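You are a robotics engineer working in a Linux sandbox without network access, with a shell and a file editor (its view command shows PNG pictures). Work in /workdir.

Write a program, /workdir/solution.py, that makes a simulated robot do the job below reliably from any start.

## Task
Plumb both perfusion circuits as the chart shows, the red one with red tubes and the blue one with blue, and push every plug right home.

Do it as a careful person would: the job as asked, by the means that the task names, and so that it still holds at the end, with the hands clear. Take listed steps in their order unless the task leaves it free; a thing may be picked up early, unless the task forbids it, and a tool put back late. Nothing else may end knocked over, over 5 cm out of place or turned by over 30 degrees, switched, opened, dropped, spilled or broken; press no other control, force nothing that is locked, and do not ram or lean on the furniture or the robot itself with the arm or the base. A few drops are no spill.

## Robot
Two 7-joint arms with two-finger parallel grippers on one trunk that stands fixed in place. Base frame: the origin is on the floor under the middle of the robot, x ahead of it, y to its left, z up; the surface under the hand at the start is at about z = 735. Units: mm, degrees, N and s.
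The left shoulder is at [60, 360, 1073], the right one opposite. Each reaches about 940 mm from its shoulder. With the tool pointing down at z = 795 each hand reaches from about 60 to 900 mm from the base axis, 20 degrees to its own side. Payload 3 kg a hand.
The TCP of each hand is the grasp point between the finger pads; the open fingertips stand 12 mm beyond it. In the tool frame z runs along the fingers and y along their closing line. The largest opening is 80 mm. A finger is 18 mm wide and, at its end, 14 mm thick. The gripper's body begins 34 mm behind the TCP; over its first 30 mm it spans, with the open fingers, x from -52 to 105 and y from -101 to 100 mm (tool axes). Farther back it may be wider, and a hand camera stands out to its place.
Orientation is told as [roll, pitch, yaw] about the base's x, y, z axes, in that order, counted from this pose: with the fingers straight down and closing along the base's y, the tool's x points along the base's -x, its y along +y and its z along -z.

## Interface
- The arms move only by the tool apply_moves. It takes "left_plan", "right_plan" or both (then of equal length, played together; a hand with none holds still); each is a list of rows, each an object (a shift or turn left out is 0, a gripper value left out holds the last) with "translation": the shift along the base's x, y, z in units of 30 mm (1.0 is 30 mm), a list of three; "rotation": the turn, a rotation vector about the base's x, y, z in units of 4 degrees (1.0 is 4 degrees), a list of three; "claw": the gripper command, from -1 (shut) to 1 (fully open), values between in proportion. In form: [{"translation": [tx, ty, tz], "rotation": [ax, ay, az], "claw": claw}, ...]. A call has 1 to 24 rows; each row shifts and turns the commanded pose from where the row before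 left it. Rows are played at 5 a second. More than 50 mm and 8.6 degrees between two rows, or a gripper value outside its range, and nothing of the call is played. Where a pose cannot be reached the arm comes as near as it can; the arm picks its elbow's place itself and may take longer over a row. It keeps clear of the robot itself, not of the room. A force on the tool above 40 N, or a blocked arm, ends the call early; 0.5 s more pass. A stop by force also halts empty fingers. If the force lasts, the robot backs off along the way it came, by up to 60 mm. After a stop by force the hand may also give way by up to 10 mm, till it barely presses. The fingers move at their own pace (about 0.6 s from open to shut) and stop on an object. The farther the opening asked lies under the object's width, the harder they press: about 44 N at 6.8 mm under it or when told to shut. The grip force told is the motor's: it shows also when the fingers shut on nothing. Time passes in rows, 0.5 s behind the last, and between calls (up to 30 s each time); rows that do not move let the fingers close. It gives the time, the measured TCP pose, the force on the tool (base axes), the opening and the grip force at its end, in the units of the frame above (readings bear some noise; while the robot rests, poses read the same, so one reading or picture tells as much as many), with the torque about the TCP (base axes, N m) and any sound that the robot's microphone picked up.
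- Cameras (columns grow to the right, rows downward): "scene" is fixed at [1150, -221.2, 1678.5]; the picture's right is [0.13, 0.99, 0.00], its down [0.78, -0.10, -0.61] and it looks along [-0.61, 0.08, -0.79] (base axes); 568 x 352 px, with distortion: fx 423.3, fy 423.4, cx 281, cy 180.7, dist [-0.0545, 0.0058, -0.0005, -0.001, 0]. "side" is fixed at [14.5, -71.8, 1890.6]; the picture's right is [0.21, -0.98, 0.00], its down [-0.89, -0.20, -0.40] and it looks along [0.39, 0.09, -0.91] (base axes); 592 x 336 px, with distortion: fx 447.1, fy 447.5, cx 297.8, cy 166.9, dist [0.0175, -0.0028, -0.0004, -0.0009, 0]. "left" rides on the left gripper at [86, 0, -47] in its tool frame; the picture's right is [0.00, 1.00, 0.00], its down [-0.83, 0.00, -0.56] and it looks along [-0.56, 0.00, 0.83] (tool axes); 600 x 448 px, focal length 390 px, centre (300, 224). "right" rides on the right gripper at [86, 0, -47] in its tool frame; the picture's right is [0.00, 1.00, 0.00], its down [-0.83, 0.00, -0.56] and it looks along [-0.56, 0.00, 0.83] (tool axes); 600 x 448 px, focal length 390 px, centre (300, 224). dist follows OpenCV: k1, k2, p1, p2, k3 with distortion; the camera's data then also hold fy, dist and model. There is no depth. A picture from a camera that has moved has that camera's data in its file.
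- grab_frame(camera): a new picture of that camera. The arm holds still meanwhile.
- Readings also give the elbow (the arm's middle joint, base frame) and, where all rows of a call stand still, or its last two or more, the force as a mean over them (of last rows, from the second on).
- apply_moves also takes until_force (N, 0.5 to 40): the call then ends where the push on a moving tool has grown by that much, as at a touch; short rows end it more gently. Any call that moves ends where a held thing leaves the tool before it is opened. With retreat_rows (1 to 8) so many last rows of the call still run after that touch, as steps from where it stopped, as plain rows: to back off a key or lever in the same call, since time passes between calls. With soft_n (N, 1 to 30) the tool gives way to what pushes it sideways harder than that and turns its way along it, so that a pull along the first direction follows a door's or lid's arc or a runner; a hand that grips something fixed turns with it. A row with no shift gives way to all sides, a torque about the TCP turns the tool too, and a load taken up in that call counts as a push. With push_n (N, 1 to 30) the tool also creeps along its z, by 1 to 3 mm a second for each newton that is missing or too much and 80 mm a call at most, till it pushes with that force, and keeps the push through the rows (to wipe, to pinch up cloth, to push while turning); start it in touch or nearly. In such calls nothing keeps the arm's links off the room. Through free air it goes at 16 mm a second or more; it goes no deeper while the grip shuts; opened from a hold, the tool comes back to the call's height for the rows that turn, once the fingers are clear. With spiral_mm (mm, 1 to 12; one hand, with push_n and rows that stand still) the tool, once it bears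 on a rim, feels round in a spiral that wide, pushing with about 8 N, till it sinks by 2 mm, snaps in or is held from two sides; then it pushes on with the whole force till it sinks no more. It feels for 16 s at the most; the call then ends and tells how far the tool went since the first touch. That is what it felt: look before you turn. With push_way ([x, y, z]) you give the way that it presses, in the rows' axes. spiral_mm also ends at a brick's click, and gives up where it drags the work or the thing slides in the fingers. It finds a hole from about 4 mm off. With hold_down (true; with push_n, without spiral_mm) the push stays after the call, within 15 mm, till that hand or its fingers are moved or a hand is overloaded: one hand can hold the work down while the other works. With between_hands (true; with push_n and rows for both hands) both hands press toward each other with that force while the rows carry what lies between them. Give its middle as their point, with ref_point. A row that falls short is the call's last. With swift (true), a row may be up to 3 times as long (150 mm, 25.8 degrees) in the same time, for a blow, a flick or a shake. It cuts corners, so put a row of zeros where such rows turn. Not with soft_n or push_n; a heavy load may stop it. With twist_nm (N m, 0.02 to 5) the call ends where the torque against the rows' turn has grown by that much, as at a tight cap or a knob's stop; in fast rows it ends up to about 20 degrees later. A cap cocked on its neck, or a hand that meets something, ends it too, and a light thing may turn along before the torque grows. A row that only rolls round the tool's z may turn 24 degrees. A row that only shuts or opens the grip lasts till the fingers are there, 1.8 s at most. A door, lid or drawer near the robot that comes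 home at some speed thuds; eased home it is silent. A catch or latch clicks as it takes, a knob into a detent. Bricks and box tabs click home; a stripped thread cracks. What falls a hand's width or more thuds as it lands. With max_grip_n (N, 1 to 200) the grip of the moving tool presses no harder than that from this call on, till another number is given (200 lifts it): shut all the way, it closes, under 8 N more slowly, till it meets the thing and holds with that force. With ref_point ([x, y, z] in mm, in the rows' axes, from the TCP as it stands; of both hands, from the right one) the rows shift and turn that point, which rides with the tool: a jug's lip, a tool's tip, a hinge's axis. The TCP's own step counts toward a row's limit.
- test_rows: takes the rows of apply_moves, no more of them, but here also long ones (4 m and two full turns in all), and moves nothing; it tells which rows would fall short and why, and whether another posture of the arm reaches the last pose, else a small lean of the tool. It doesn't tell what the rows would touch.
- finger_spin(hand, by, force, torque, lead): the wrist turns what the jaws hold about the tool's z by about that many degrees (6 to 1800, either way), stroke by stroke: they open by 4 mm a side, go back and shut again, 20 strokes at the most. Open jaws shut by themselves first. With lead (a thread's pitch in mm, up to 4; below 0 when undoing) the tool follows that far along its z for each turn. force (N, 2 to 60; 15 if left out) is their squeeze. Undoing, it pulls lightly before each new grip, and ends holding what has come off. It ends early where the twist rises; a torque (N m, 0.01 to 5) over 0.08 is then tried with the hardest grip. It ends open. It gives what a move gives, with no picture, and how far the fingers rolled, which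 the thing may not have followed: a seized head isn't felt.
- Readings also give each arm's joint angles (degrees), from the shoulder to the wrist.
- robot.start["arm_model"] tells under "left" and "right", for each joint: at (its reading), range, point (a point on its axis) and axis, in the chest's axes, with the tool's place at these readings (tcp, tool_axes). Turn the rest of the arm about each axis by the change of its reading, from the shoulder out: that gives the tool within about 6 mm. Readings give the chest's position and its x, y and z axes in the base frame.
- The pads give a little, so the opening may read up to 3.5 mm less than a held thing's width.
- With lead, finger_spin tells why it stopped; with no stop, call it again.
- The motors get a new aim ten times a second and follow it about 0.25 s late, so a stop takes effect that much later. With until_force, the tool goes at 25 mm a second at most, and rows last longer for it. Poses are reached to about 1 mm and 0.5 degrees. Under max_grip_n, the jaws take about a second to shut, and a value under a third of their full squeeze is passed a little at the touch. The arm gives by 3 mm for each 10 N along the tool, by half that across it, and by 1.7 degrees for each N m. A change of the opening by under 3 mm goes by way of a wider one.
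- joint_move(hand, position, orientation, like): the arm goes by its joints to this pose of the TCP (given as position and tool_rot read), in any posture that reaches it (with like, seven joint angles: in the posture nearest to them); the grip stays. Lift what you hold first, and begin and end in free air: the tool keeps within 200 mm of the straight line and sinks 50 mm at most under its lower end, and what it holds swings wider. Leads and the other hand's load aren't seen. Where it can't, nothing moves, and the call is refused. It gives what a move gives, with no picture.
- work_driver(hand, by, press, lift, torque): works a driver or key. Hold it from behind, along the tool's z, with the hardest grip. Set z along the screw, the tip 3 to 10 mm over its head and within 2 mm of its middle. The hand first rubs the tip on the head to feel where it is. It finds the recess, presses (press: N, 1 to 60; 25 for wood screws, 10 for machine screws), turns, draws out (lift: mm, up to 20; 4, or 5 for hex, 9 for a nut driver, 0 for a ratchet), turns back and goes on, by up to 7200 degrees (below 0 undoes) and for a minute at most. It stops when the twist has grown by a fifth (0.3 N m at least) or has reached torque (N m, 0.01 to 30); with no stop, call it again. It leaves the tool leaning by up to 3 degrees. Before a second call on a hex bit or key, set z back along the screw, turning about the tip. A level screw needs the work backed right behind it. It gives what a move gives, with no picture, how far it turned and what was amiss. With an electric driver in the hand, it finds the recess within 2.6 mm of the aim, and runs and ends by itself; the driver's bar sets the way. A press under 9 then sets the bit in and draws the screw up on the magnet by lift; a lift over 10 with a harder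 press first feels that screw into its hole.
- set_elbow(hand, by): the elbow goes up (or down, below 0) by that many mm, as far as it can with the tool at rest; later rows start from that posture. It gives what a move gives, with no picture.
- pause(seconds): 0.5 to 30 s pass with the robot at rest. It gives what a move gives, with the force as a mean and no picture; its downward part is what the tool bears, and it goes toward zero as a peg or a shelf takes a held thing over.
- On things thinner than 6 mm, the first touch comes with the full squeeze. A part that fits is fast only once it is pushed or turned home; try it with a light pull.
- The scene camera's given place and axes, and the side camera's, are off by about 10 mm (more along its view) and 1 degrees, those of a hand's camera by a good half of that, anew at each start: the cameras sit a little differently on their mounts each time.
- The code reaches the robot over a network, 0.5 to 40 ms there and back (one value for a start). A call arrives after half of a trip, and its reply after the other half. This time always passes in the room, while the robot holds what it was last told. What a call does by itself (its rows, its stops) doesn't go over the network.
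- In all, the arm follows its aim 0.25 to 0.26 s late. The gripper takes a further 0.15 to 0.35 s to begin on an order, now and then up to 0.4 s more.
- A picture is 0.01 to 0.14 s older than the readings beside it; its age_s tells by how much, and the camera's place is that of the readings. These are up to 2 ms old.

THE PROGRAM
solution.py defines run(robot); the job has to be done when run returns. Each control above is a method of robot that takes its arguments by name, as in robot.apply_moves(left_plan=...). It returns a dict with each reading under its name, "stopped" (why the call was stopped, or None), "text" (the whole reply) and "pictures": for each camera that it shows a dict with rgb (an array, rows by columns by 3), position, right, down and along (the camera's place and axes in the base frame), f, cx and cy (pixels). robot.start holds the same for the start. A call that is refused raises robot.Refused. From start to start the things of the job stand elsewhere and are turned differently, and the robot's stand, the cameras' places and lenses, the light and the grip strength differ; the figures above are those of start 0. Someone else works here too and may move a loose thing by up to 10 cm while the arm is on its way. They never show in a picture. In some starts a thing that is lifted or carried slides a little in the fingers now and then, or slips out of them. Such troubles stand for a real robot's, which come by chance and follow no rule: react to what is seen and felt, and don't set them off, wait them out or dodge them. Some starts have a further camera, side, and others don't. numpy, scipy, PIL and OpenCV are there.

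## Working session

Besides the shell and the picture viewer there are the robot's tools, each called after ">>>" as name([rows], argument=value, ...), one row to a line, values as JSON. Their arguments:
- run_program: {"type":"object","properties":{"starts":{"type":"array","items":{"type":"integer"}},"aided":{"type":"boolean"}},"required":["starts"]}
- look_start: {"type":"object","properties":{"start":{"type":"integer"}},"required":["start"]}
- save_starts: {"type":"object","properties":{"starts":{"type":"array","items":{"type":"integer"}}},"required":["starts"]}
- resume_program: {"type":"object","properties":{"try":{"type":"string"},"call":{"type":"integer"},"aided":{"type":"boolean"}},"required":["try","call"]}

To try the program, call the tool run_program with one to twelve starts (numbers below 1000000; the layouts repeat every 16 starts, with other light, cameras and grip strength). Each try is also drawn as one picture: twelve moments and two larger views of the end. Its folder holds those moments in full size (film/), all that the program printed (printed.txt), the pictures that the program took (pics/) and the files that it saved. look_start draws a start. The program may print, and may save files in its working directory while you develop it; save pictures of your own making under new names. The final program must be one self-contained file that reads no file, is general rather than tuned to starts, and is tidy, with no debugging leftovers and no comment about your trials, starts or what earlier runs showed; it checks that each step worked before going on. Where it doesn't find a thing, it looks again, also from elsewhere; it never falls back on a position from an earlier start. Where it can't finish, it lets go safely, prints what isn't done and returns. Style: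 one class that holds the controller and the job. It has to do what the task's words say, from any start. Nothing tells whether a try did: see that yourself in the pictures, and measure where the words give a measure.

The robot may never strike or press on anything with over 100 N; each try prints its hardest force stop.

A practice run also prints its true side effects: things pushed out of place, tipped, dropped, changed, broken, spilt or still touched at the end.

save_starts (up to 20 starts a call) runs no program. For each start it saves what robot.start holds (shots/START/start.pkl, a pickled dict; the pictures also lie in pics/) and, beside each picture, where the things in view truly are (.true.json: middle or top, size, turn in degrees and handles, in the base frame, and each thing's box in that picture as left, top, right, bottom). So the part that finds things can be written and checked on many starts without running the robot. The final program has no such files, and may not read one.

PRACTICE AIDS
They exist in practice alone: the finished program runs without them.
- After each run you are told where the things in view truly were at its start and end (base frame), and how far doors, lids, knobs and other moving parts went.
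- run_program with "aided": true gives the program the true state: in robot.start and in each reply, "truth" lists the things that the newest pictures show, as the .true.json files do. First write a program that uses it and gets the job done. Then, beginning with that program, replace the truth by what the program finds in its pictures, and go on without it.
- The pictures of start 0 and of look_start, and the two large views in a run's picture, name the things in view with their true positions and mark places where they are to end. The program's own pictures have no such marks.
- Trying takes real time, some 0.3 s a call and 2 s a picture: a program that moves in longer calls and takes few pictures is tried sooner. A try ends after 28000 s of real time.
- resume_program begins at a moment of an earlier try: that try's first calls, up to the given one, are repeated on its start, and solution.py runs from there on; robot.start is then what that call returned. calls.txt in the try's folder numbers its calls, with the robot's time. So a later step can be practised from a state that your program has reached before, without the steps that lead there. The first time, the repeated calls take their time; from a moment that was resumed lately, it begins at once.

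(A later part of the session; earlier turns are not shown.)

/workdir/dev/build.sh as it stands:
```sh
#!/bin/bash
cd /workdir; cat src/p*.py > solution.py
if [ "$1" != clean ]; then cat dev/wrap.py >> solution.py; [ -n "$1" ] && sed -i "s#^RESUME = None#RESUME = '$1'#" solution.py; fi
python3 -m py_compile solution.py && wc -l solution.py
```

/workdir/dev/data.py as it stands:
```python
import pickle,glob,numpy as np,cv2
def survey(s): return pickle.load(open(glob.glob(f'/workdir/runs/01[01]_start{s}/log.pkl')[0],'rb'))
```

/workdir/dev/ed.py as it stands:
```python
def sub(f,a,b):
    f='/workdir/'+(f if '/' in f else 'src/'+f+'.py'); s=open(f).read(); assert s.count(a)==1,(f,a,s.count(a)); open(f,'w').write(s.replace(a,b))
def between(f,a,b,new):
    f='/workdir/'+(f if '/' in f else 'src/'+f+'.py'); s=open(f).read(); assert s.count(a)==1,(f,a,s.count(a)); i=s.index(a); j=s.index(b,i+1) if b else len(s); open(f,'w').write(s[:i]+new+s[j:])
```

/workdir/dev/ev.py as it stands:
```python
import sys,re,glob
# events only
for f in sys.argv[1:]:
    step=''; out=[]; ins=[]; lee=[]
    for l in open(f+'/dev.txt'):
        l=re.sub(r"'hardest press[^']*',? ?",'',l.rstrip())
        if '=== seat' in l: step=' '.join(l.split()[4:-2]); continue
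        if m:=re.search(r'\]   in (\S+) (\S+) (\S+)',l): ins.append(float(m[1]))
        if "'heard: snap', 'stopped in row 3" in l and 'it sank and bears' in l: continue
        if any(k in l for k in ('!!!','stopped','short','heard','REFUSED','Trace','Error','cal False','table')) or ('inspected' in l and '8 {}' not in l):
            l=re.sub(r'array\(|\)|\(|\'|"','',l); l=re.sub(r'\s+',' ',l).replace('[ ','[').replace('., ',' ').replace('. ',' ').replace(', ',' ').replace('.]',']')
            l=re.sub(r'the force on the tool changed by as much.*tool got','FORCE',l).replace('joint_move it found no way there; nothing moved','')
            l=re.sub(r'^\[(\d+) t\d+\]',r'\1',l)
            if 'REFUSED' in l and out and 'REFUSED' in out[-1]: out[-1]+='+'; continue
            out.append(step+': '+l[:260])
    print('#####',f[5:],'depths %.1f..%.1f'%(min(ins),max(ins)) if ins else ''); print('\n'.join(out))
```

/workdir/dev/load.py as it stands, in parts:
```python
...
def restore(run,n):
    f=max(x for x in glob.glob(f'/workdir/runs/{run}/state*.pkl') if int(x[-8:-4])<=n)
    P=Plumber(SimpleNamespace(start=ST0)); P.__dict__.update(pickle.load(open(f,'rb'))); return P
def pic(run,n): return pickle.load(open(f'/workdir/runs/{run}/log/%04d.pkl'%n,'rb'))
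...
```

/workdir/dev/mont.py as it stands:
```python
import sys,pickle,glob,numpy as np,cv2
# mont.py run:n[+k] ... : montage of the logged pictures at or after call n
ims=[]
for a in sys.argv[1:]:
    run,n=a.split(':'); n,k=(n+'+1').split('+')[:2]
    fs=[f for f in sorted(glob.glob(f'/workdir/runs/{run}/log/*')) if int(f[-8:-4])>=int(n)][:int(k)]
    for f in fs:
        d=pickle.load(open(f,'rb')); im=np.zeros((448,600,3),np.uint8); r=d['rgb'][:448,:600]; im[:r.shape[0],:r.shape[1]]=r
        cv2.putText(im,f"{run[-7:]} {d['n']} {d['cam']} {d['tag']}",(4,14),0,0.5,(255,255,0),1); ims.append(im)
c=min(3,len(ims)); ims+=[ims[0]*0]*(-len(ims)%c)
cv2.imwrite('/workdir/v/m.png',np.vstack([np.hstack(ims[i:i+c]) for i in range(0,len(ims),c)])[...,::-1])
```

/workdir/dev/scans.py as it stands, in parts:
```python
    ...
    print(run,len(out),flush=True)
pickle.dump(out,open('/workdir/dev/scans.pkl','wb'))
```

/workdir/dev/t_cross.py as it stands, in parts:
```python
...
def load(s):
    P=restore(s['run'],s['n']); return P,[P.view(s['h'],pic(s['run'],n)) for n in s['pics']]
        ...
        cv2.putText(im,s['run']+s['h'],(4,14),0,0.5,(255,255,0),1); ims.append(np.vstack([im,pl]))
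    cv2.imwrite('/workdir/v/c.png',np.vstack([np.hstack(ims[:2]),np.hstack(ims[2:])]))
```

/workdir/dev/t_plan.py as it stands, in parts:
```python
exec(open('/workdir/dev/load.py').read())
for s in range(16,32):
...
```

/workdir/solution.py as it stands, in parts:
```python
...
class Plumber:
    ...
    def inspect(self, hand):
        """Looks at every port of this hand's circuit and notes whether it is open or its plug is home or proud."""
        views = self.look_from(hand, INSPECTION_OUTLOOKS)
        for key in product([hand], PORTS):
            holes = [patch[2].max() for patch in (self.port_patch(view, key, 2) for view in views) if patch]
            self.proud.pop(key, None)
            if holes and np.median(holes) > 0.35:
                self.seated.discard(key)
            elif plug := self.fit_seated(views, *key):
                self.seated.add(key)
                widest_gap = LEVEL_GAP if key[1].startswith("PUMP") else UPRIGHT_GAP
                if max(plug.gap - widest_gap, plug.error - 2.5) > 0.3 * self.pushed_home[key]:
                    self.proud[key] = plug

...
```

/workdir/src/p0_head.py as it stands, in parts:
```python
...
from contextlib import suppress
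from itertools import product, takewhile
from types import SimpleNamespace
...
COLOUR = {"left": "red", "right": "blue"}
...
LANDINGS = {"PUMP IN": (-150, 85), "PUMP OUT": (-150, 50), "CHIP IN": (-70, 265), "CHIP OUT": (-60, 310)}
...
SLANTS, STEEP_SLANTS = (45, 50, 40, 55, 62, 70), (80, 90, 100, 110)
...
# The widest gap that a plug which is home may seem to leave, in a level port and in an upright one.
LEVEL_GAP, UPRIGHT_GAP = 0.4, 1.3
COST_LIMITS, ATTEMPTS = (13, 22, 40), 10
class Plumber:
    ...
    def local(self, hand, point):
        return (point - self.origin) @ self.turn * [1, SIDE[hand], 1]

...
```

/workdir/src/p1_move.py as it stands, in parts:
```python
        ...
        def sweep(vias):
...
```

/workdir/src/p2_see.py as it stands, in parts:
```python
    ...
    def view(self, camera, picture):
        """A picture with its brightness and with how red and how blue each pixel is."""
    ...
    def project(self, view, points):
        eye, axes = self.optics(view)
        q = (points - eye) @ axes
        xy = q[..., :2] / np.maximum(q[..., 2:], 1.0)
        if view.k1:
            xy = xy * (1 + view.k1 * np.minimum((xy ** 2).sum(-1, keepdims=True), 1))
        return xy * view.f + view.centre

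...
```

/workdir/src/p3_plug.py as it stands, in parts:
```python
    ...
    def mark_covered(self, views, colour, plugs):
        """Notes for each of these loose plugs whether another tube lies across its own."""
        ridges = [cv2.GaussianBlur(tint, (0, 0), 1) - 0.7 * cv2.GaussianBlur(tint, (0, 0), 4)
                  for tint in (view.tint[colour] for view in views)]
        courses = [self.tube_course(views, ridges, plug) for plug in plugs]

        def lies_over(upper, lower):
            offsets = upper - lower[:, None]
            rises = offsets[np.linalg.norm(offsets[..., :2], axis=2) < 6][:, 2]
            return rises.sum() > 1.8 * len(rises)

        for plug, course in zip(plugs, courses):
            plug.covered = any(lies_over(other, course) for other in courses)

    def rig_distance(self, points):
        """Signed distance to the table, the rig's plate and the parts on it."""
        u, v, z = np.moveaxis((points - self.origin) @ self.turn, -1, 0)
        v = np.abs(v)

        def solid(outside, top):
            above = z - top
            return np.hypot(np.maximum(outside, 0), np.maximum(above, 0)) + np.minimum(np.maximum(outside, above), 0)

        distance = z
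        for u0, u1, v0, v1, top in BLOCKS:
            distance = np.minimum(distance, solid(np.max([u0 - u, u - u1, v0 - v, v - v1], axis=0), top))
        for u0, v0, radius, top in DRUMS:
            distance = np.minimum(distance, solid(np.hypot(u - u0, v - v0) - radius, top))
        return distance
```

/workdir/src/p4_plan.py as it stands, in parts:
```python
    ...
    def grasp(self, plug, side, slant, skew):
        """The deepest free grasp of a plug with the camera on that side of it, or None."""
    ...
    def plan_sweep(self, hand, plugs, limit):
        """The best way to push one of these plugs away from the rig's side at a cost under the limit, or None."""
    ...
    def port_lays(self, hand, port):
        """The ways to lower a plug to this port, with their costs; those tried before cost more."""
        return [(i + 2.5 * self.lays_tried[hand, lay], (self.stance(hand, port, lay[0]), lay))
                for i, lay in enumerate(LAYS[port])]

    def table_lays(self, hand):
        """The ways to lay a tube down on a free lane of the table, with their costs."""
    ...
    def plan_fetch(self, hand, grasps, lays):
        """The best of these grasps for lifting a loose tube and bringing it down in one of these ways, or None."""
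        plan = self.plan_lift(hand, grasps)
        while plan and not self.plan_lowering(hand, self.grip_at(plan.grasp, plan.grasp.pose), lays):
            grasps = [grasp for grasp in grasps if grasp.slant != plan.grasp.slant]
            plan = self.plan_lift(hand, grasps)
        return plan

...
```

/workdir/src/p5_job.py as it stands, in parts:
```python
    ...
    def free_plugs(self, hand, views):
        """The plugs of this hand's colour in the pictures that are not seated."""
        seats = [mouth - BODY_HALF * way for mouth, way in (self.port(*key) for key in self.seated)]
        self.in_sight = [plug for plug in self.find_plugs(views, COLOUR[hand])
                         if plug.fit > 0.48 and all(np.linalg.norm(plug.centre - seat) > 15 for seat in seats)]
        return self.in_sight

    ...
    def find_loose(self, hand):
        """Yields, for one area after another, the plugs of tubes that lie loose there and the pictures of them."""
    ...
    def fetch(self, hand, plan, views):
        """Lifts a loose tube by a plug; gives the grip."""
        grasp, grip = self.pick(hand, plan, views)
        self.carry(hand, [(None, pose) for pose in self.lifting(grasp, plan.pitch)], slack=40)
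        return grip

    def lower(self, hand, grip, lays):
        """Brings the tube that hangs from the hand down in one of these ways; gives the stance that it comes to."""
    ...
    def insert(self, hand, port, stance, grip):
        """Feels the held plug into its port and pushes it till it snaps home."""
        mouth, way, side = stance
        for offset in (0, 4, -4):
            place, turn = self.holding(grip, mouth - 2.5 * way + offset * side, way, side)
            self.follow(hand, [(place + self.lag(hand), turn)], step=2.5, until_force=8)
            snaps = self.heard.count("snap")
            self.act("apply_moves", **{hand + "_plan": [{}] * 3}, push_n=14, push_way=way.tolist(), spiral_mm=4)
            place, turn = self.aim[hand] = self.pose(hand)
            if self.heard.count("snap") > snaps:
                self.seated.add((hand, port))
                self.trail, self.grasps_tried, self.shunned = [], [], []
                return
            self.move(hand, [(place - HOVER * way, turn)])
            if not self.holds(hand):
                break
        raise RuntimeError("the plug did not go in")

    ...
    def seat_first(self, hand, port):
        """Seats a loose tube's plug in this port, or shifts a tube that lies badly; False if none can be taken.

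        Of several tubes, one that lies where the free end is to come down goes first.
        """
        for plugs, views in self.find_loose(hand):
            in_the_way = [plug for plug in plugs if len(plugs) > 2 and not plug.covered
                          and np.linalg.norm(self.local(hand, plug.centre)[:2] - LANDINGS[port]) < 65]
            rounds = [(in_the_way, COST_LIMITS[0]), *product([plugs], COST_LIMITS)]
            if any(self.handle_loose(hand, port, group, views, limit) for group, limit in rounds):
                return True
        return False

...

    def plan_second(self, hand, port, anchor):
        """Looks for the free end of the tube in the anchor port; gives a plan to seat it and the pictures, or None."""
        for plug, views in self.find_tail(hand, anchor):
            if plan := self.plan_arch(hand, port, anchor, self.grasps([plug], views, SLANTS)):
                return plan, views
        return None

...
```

```bash
cd /workdir; sed -n '/seat r CHIP IN #1/,/seat l CHIP OUT/p;/seat r CHIP OUT #1/,/picked/p' runs/030_start129/dev.txt | cut -c1-170; python3 dev/mont.py 030_start129:511+1 030_start129:536+2 030_start131:318+2 030_start131:346+1
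```

```text
[505 t930] === seat r CHIP IN #1 cpu 138
[513 t942]   plugs 3 3
[513 t942] # [-168  315    6]0.79 [-40 396   5]0.78 [117 378   6]0.69
[513 t942]   covered [-168  315    6]
[513 t942]   plan 102 1s [117. 378.   6.] sl50 sk0 c1 p25 lee7
[513 t942]   plan 5 0s  lay(-60, 95, 45, 1) lee18
[521 t959]   picked 0.97 w 11.9 
[525 t967]   plan 5 0s  lay(-60, 95, 45, 1) lee18
[526 t970]     joint_move ['heard: thud']
[537 t988]     apply_moves ['the right tool went since the first touch: [-0.4, 0.6, -5.8]', 'heard: snap', 'stopped in row 3 (right hand): it sank and bears again, or is 
[537 t988]   in 9.6 0.2 -0.8 w 11.8
[539 t992] === seat r TRAP OUT #1 cpu 146
[546 t1008]   plugs 3 3
[546 t1008] # [-204  329    8]0.88 [-29 276   1]0.85 [ 87 316   6]0.74
[546 t1008]   tube [-29. 276.   1.] 1.00/0.85
[546 t1008]   plan 150 0s [-29. 276.   1.] sl50 sk0 c1 p st0 lee12
[555 t1025]   picked 0.95 w 12.5 
[571 t1045]     apply_moves ['the right tool went since the first touch: [0.2, -0.1, -5.8]', 'heard: snap', 'stopped in row 3 (right hand): it sank and bears again, or is
[571 t1045]   in 8.0 0.7 -0.4 w 12.5
[573 t1049] === seat l CHIP OUT #1 cpu 150
[644 t1164] === seat r CHIP OUT #1 cpu 159
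[651 t1173]   plugs 3 2
[651 t1173] # [-205  328    6]0.82 [ 87 315   6]0.71
[651 t1173]   plan 108 1s [-205.  328.    6.] sl45 sk0 c0 p25 lee29
[651 t1173]   plan 7 0s  lay(-33, 95, 45, 1) lee18
[659 t1188]   picked 0.91 w 12.5 
```

View /workdir/v/m.png

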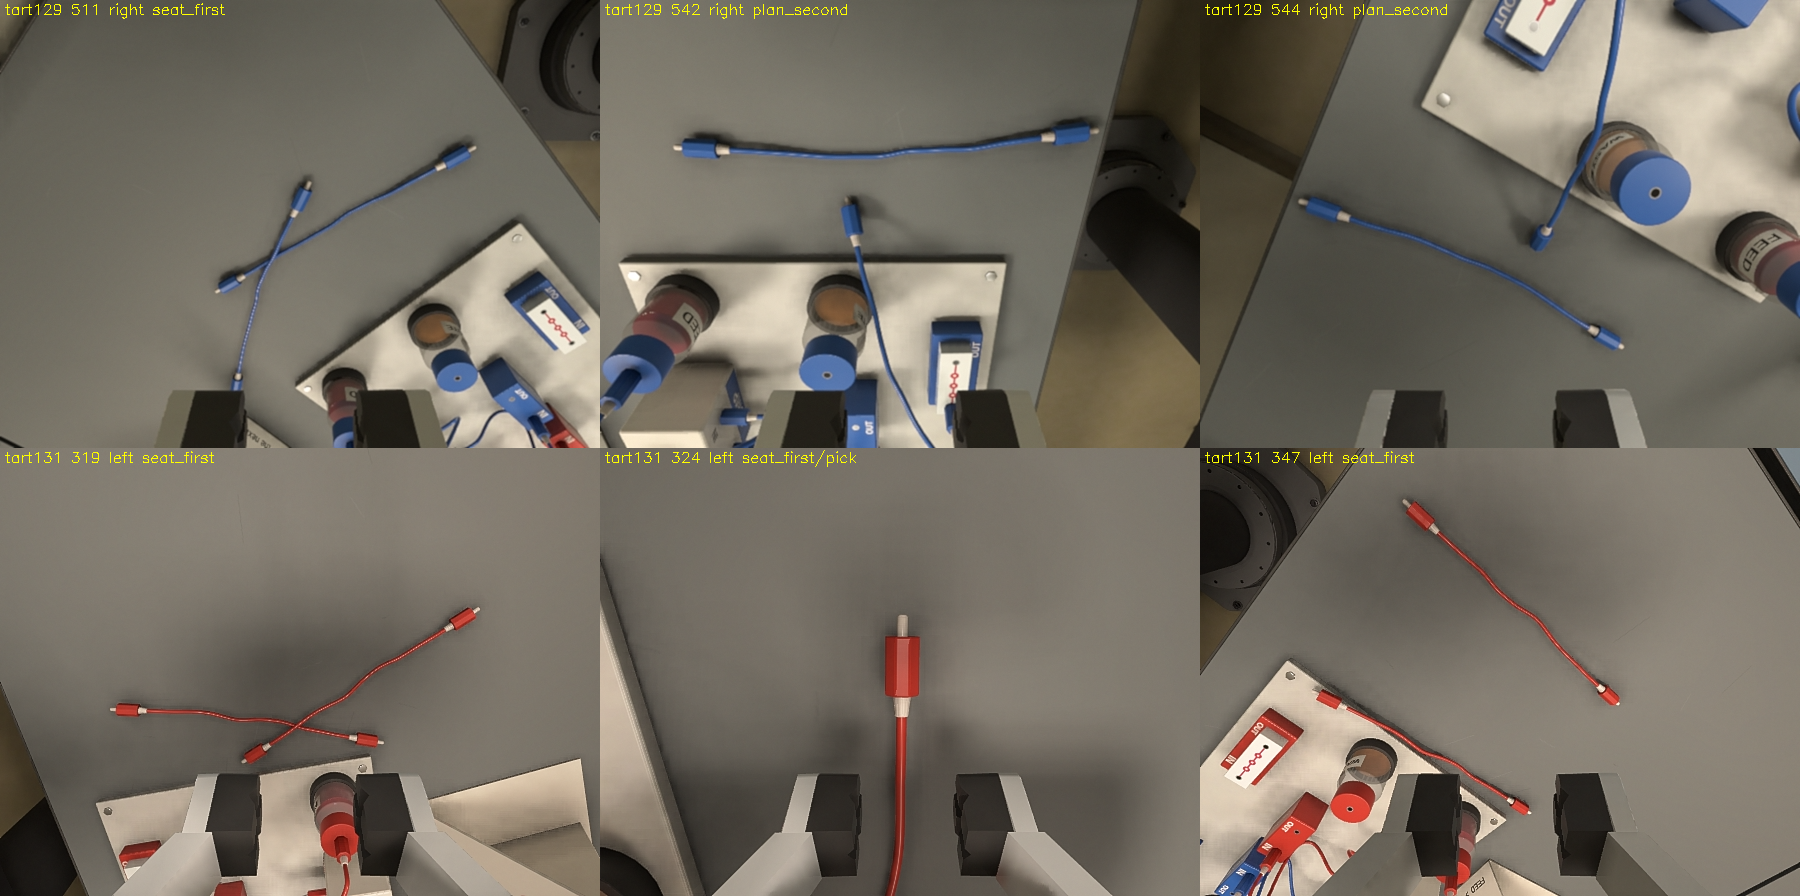

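```bash
cd /workdir/dev; cat > /tmp/e.py <<'E'
from ed import *
between('p3_plug','        def lies_over(upper, lower):','    def rig_distance','''        def rises(lower, upper):
            offsets = upper - lower[:, None]
            nearest = offsets[np.arange(len(lower)), np.linalg.norm(offsets[..., :2], axis=2).argmin(1)]
            return nearest[np.linalg.norm(nearest[:, :2], axis=1) < 6, 2]

        for plug, course in zip(plugs, courses):
            same = [other is course or len(rises(course, other)) > 22 for other in courses]
            tube = np.concatenate(list(compress(courses, same)))
            contacts = [rises(tube, other) for other, own in zip(courses, same) if not own]
            plug.covered = any(len(contact) and contact.mean() > 1.2 for contact in contacts)

''')
sub('p3_plug','''whether another tube lies across its own."""''','''whether another tube lies across its own, traced from both ends."""''')
sub('p0_head','import product, takewhile','import compress, product, takewhile')
between('p5_job','        Of several tubes, one that','    def plan_second','''        Uncovered tubes go first, and of these one that lies where the free end is to come down.
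        """
        for plugs, views in self.find_loose(hand):
            on_top = [plug for plug in plugs if not plug.covered]
            in_the_way = [plug for plug in on_top if len(plugs) > 2
                          and np.linalg.norm(self.local(hand, plug.centre)[:2] - LANDINGS[port]) < 65]
            rounds = [(in_the_way, COST_LIMITS[0]), *product([on_top], COST_LIMITS[:2]), *product([plugs], COST_LIMITS)]
            if any(self.handle_loose(hand, port, group, views, limit) for group, limit in rounds):
                return True
        return False

    def handle_loose(self, hand, port, plugs, views, limit):
        """Seats one of these plugs, else lays it elsewhere, else pushes it aside; False if each costs too much.

        A covered tube may drag the one on top along, so it is never brought over the rig.
        """
        grasps = [grasp for grasp in self.grasps(plugs, views, SLANTS + STEEP_SLANTS) if grasp.cost < limit]
        fit_for_port = [grasp for grasp in grasps if grasp.slant in SLANTS and not grasp.plug.covered]
        to_port, to_table = self.port_lays(hand, port), self.table_lays(hand)
        if plan := self.plan_fetch(hand, fit_for_port, to_port):
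            grip = self.fetch(hand, plan, views)
            self.insert(hand, port, self.lower(hand, grip, to_port), grip)
        elif plan := self.plan_fetch(hand, grasps, to_table):
            self.lower(hand, self.fetch(hand, plan, views), to_table)
        elif plan := self.plan_sweep(hand, plugs, limit):
            self.sweep(hand, plan)
        return bool(plan)

''')
sub('p5_job','for offset in (0, 4, -4):','for offset in (0, 0, 4, -4):')
sub('p0_head','LEVEL_GAP, UPRIGHT_GAP = 0.4, 1.3','LEVEL_GAP, UPRIGHT_GAP = 0.1, 1.2')
E
PYTHONPATH=. python3 /tmp/e.py; cd ..; cat > dev/t_cross4.py <<'E'
exec(open('/workdir/dev/load.py').read())
S=pickle.load(open('/workdir/dev/scans.pkl','rb')); done=set(); ims=[]
P=restore('030_start129',505); V=[P.view('right',pic('030_start129',n)) for n in (509,511,513)]
S.append(dict(run='030_start129',n=505,h='right',port='PUMP IN ',pics=[509,511,513],plugs=P.free_plugs('right',V),cover=[9]))
for s in S[::-1]:
    key=(int(s['run'][9:])%16,s['h'],s['port'])
    if not s['plugs'] or key in done or not s['port'].startswith('PUMP IN'): continue
    done.add(key); h=s['h']; P=restore(s['run'],s['n']); V=[P.view(h,pic(s['run'],n)) for n in s['pics']]
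    P.mark_covered(V,COLOUR[h],s['plugs'])
    im=pic(s['run'],s['pics'][2])['rgb'][...,::-1].copy()
    for p in s['plugs']: cv2.circle(im,tuple(P.project(V[2],p.tip+5*p.axis).astype(int)),5,(0,255,255) if p.covered else (0,200,0),-1)
    im=cv2.resize(im[60:370,30:590],(384,213),interpolation=cv2.INTER_AREA); cv2.putText(im,'%d%s'%(key[0],h[0]),(4,14),0,0.5,(255,255,0),1); ims.append(im)
ims+=[ims[0]*0]*(-len(ims)%5); cv2.imwrite('/workdir/v/c.png',np.vstack([np.hstack(ims[i:i+5]) for i in range(0,len(ims),5)]))
E
time python3 dev/t_cross4.py
```

```text
real	0m23.255s
user	0m22.610s
sys	0m0.352s
```

View /workdir/v/c.png

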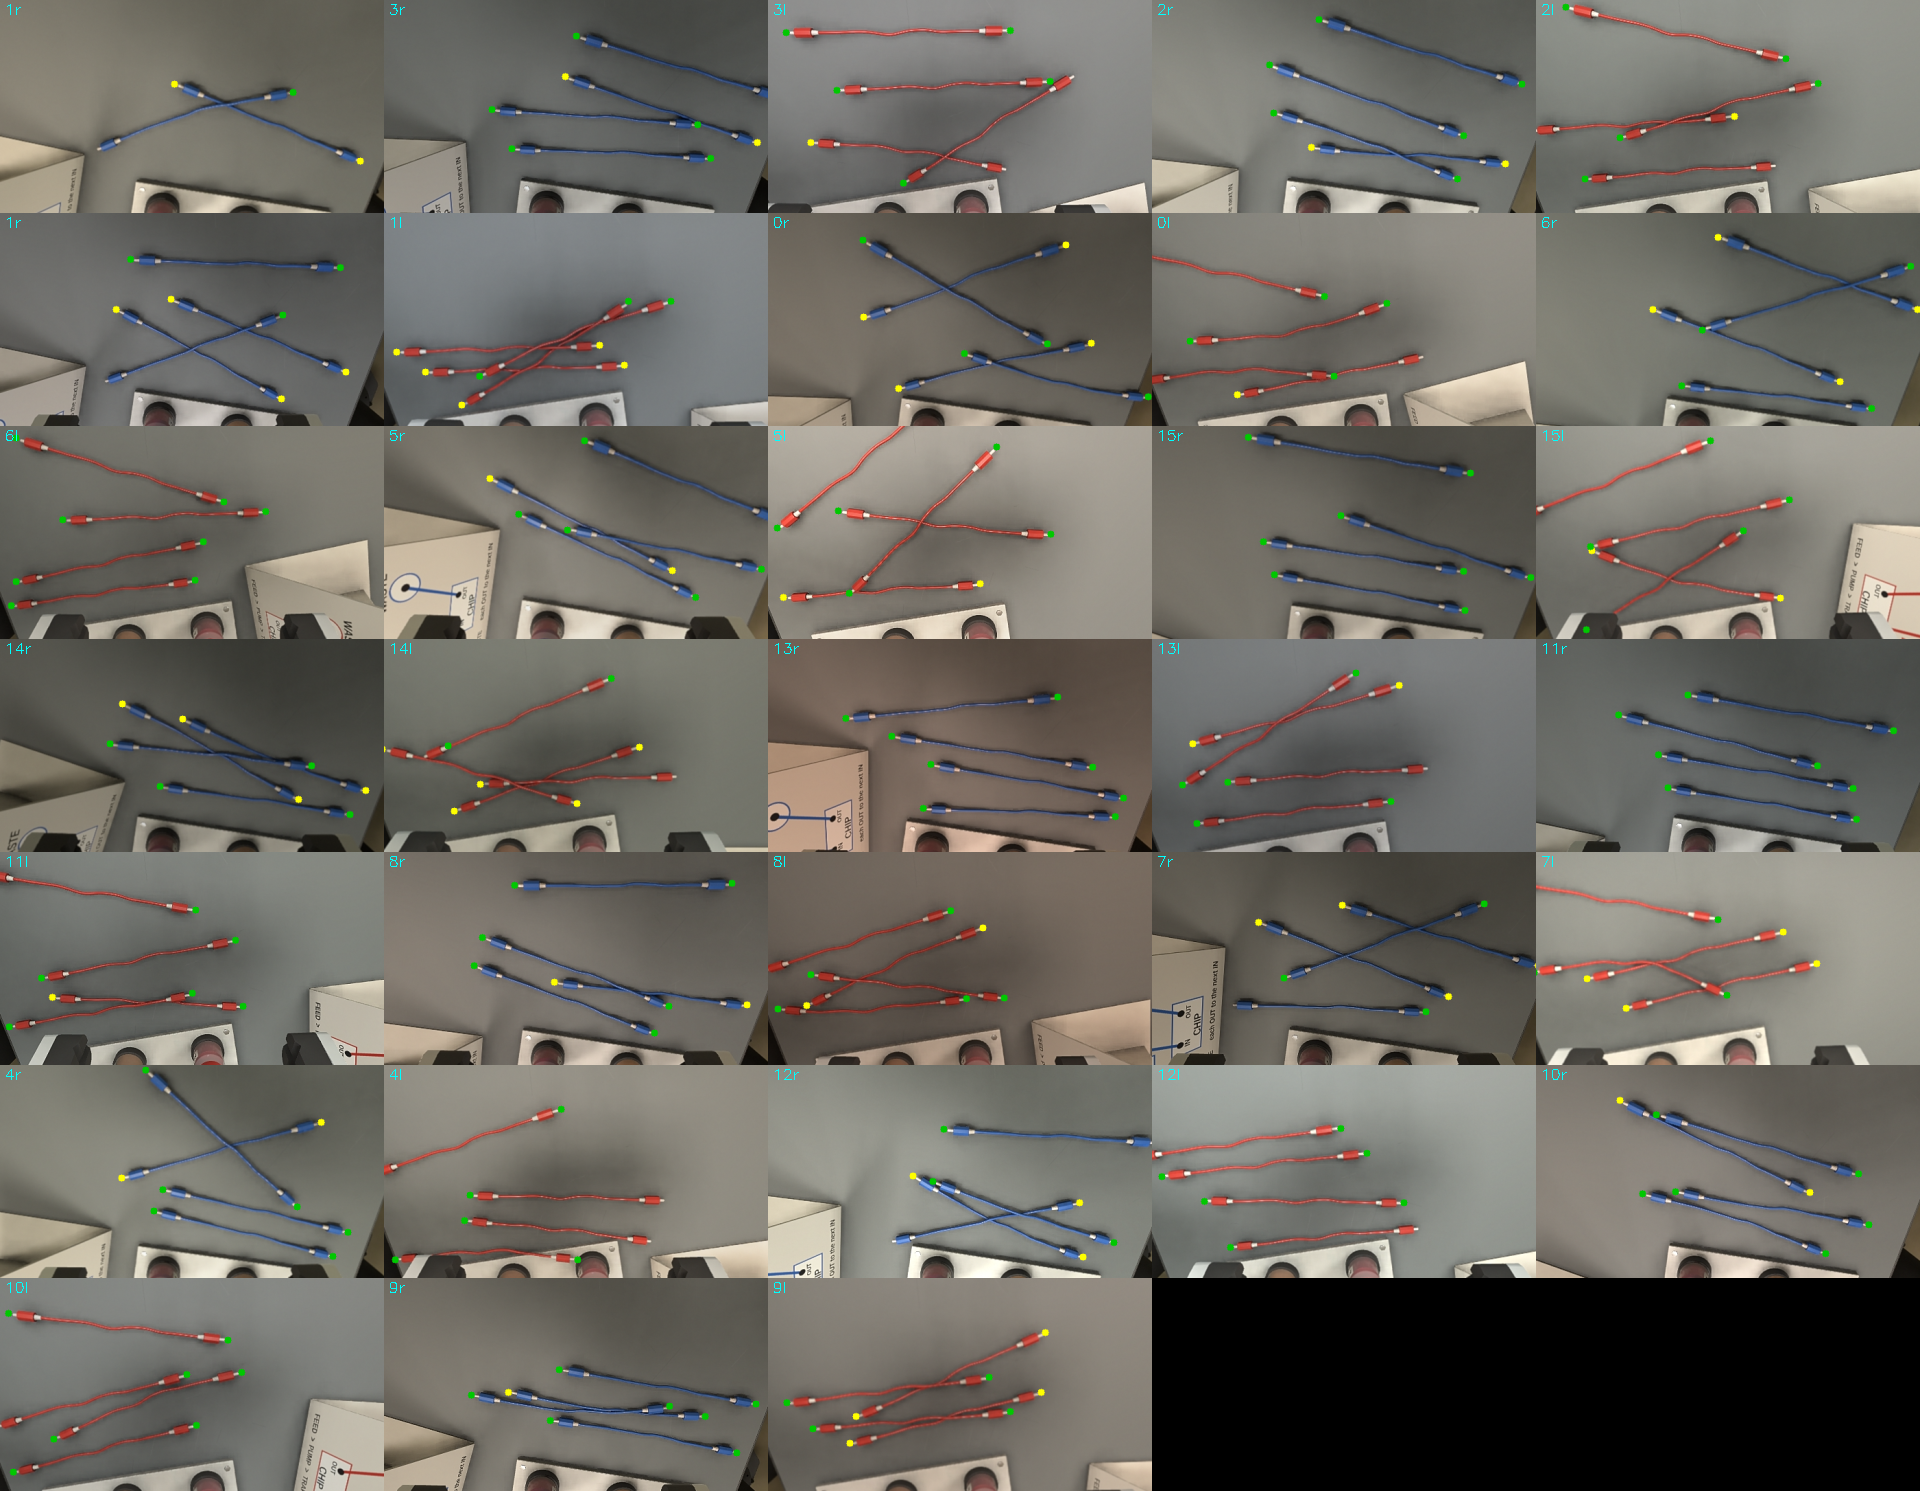

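```bash
cd /workdir; sed -i 's/contact.mean() > 1.2/contact.mean() > 0.7/' src/p3_plug.py; dev/build.sh; sed -i 's/^LEVEL_GAP, UPRIGHT_GAP = 0.1, 1.2/LEVEL_GAP, UPRIGHT_GAP = -2.0, 1.2/; s/> 0.3 \* self.pushed_home\[key\]/> 2.2 * self.pushed_home[key]/' solution.py; grep -n "LEVEL_GAP, \|pushed_home\[key\]" solution.py
```

```text
1438 solution.py
84:LEVEL_GAP, UPRIGHT_GAP = -2.0, 1.2
1093:                if max(plug.gap - widest_gap, plug.error - 2.5) > 2.2 * self.pushed_home[key]:
```

>>> run_program(starts=[21], aided=true)

```text
start 21: the program ran to its end; ended at 1412 s after 847 calls; force stops 0; side effects: none; picture: runs/031_start21/film.png
truly, at the start (base frame, mm): red tube middle [501.0, 175.0, 739.0]; red plug middle [370.0, 188.0, 741.0], turned -96.0 degrees; red plug middle [631.0, 161.0, 741.0], turned -96.0 degrees; red tube middle [577.0, 266.0, 740.0]; red plug middle [469.0, 192.0, 741.0], turned -56.0 degrees; red plug middle [685.0, 340.0, 741.0], turned -56.0 degrees; red tube middle [616.0, 258.0, 739.0]; red plug middle [491.0, 299.0, 741.0], turned -108.0 degrees; red plug middle [742.0, 223.0, 741.0], turned -103.0 degrees; red tube middle [515.0, 362.0, 739.0]; red plug middle [397.0, 305.0, 741.0], turned -64.0 degrees; red plug middle [632.0, 420.0, 741.0], turned -64.0 degrees; blue tube middle [560.0, -415.0, 739.0]; blue plug middle [434.0, -381.0, 741.0], turned -105.0 degrees; blue plug middle [687.0, -449.0, 741.0], turned -105.0 degrees; blue tube middle [608.0, -455.0, 739.0]
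truly, at the end (base frame, mm): red tube middle [463.0, -41.0, 837.0]; red plug middle [410.0, -10.0, 784.0], turned -46.0 degrees; red plug middle [495.0, -26.0, 792.0], turned 45.0 degrees; red tube middle [524.0, -51.0, 797.0]; red plug middle [495.0, -70.0, 792.0], turned -86.0 degrees; red plug middle [603.0, -59.0, 785.0], turned -90.0 degrees; red tube middle [458.0, 58.0, 873.0]; red plug middle [410.0, 46.0, 784.0], turned -59.0 degrees; red plug middle [505.0, 85.0, 830.0], turned 3.0 degrees; red tube middle [587.0, 36.0, 834.0]; red plug middle [603.0, -11.0, 785.0], turned 90.0 degrees; red plug middle [635.0, 85.0, 830.0], turned 25.0 degrees; blue tube middle [468.0, -161.0, 837.0]; blue plug middle [410.0, -190.0, 784.0], turned -149.0 degrees; blue plug middle [495.0, -174.0, 792.0], turned 95.0 degrees; blue tube middle [459.0, -259.0, 874.0]
Both circuits are plumbed and every plug is home.
seated 16 calls 847
```

```bash
cd /workdir; python3 dev/ev.py runs/031_* | cut -c1-190; grep "# seat" runs/031_start21/dev.txt | awk '{k=$1; sub(/.*seat /,""); a[k]=a[k]" | "$0; if(!(k in o)){o[k]=++n; ks[n]=k}} END{for(i=1;i<=n;i++)print ks[i],a[ks[i]]}' | sed 's/| [lr] /| /2g'
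```

```text
##### 031_start21 depths 7.3..9.1
r WASTE #1: 606 inspected left 8 {left PUMP IN: 0.9 left PUMP OUT: 1.6}
r WASTE #1: 627 inspected right 8 {left PUMP IN: 0.9 left PUMP OUT: 1.6 right PUMP IN: 0.5 right PUMP OUT: 0.5}
l PUMP IN #2: 638 apply_moves [heard: pop]
l PUMP IN #2: 661 inspected left 8 {right PUMP IN: 0.5 right PUMP OUT: 0.5 left PUMP OUT: 1.5}
l PUMP IN #2: 682 inspected right 8 {left PUMP OUT: 1.5 right PUMP IN: 0.4 right PUMP OUT: 0.7}
r PUMP IN #2: 691 apply_moves [heard: pop]
r PUMP IN #2: 715 inspected left 8 {right PUMP OUT: 0.7 left PUMP OUT: 1.1}
r PUMP IN #2: 736 inspected right 8 {left PUMP OUT: 1.1 right PUMP OUT: 0.6}
l PUMP OUT #2: 747 apply_moves [heard: pop]
l PUMP OUT #2: 771 inspected left 8 {right PUMP OUT: 0.6}
l PUMP OUT #2: 792 inspected right 8 {right PUMP OUT: 0.8}
r PUMP OUT #2: 801 apply_moves [heard: pop]
[606  | l FEED (1.4, 0.87) | WASTE (0.7, 0.5) | PUMP IN (0.9, -0.79) | PUMP OUT (1.6, -0.93) | TRAP IN (0.3, 0.2) | TRAP OUT (0.5, 0.39) | CHIP IN (0.6, 0.16) | CHIP OUT (0.3, 0.08)
[627  | r FEED (0.9, -0.08) | WASTE (0.3, 0.13) | PUMP IN (0.5, -0.2) | PUMP OUT (0.5, -0.47) | TRAP IN (0.2, 0.05) | TRAP OUT (0.3, 0.17) | CHIP IN (0.8, 0.49) | CHIP OUT (0.6, 0.37)
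[661  | l FEED (1.4, 0.91) | WASTE (0.5, 0.33) | PUMP IN (1.0, -0.73) | PUMP OUT (1.5, -0.92) | TRAP IN (0.4, 0.24) | TRAP OUT (0.4, 0.36) | CHIP IN (0.5, 0.38) | CHIP OUT (0.5, 0.34)
[682  | r FEED (1.0, 0.27) | WASTE (0.3, 0.2) | PUMP IN (0.4, -0.36) | PUMP OUT (0.7, -0.67) | TRAP IN (0.3, 0.12) | TRAP OUT (0.3, 0.29) | CHIP IN (1.1, 0.67) | CHIP OUT (0.6, 0.44)
[715  | l FEED (1.4, 0.87) | WASTE (0.7, 0.64) | PUMP IN (0.9, -0.61) | PUMP OUT (1.1, -0.67) | TRAP IN (0.5, 0.39) | TRAP OUT (0.8, 0.63) | CHIP IN (0.6, 0.38) | CHIP OUT (0.5, -0.12)
[736  | r FEED (0.9, 0.17) | WASTE (0.2, 0.14) | PUMP IN (0.9, -0.61) | PUMP OUT (0.6, -0.51) | TRAP IN (0.2, 0.15) | TRAP OUT (0.3, -0.04) | CHIP IN (0.5, 0.1) | CHIP OUT (0.7, 0.58)
[771  | l FEED (0.9, 0.64) | WASTE (0.5, 0.34) | PUMP IN (1.1, -0.81) | PUMP OUT (0.9, -0.67) | TRAP IN (0.3, 0.28) | TRAP OUT (0.3, 0.27) | CHIP IN (0.5, 0.22) | CHIP OUT (0.3, 0.22)
[792  | r FEED (0.9, 0.2) | WASTE (0.4, -0.04) | PUMP IN (0.6, -0.58) | PUMP OUT (0.8, -0.64) | TRAP IN (0.3, -0.16) | TRAP OUT (0.1, 0.09) | CHIP IN (0.8, 0.38) | CHIP OUT (0.5, 0.46)
[825  | l FEED (1.1, 0.7) | WASTE (0.7, 0.5) | PUMP IN (1.0, -0.77) | PUMP OUT (0.6, -0.47) | TRAP IN (0.3, 0.18) | TRAP OUT (0.4, 0.35) | CHIP IN (0.5, -0.02) | CHIP OUT (0.3, 0.07)
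[846  | r FEED (1.0, 0.24) | WASTE (0.3, 0.0) | PUMP IN (0.6, -0.51) | PUMP OUT (0.4, -0.39) | TRAP IN (0.2, -0.11) | TRAP OUT (0.1, 0.09) | CHIP IN (0.7, 0.46) | CHIP OUT (0.5, 0.22)
```

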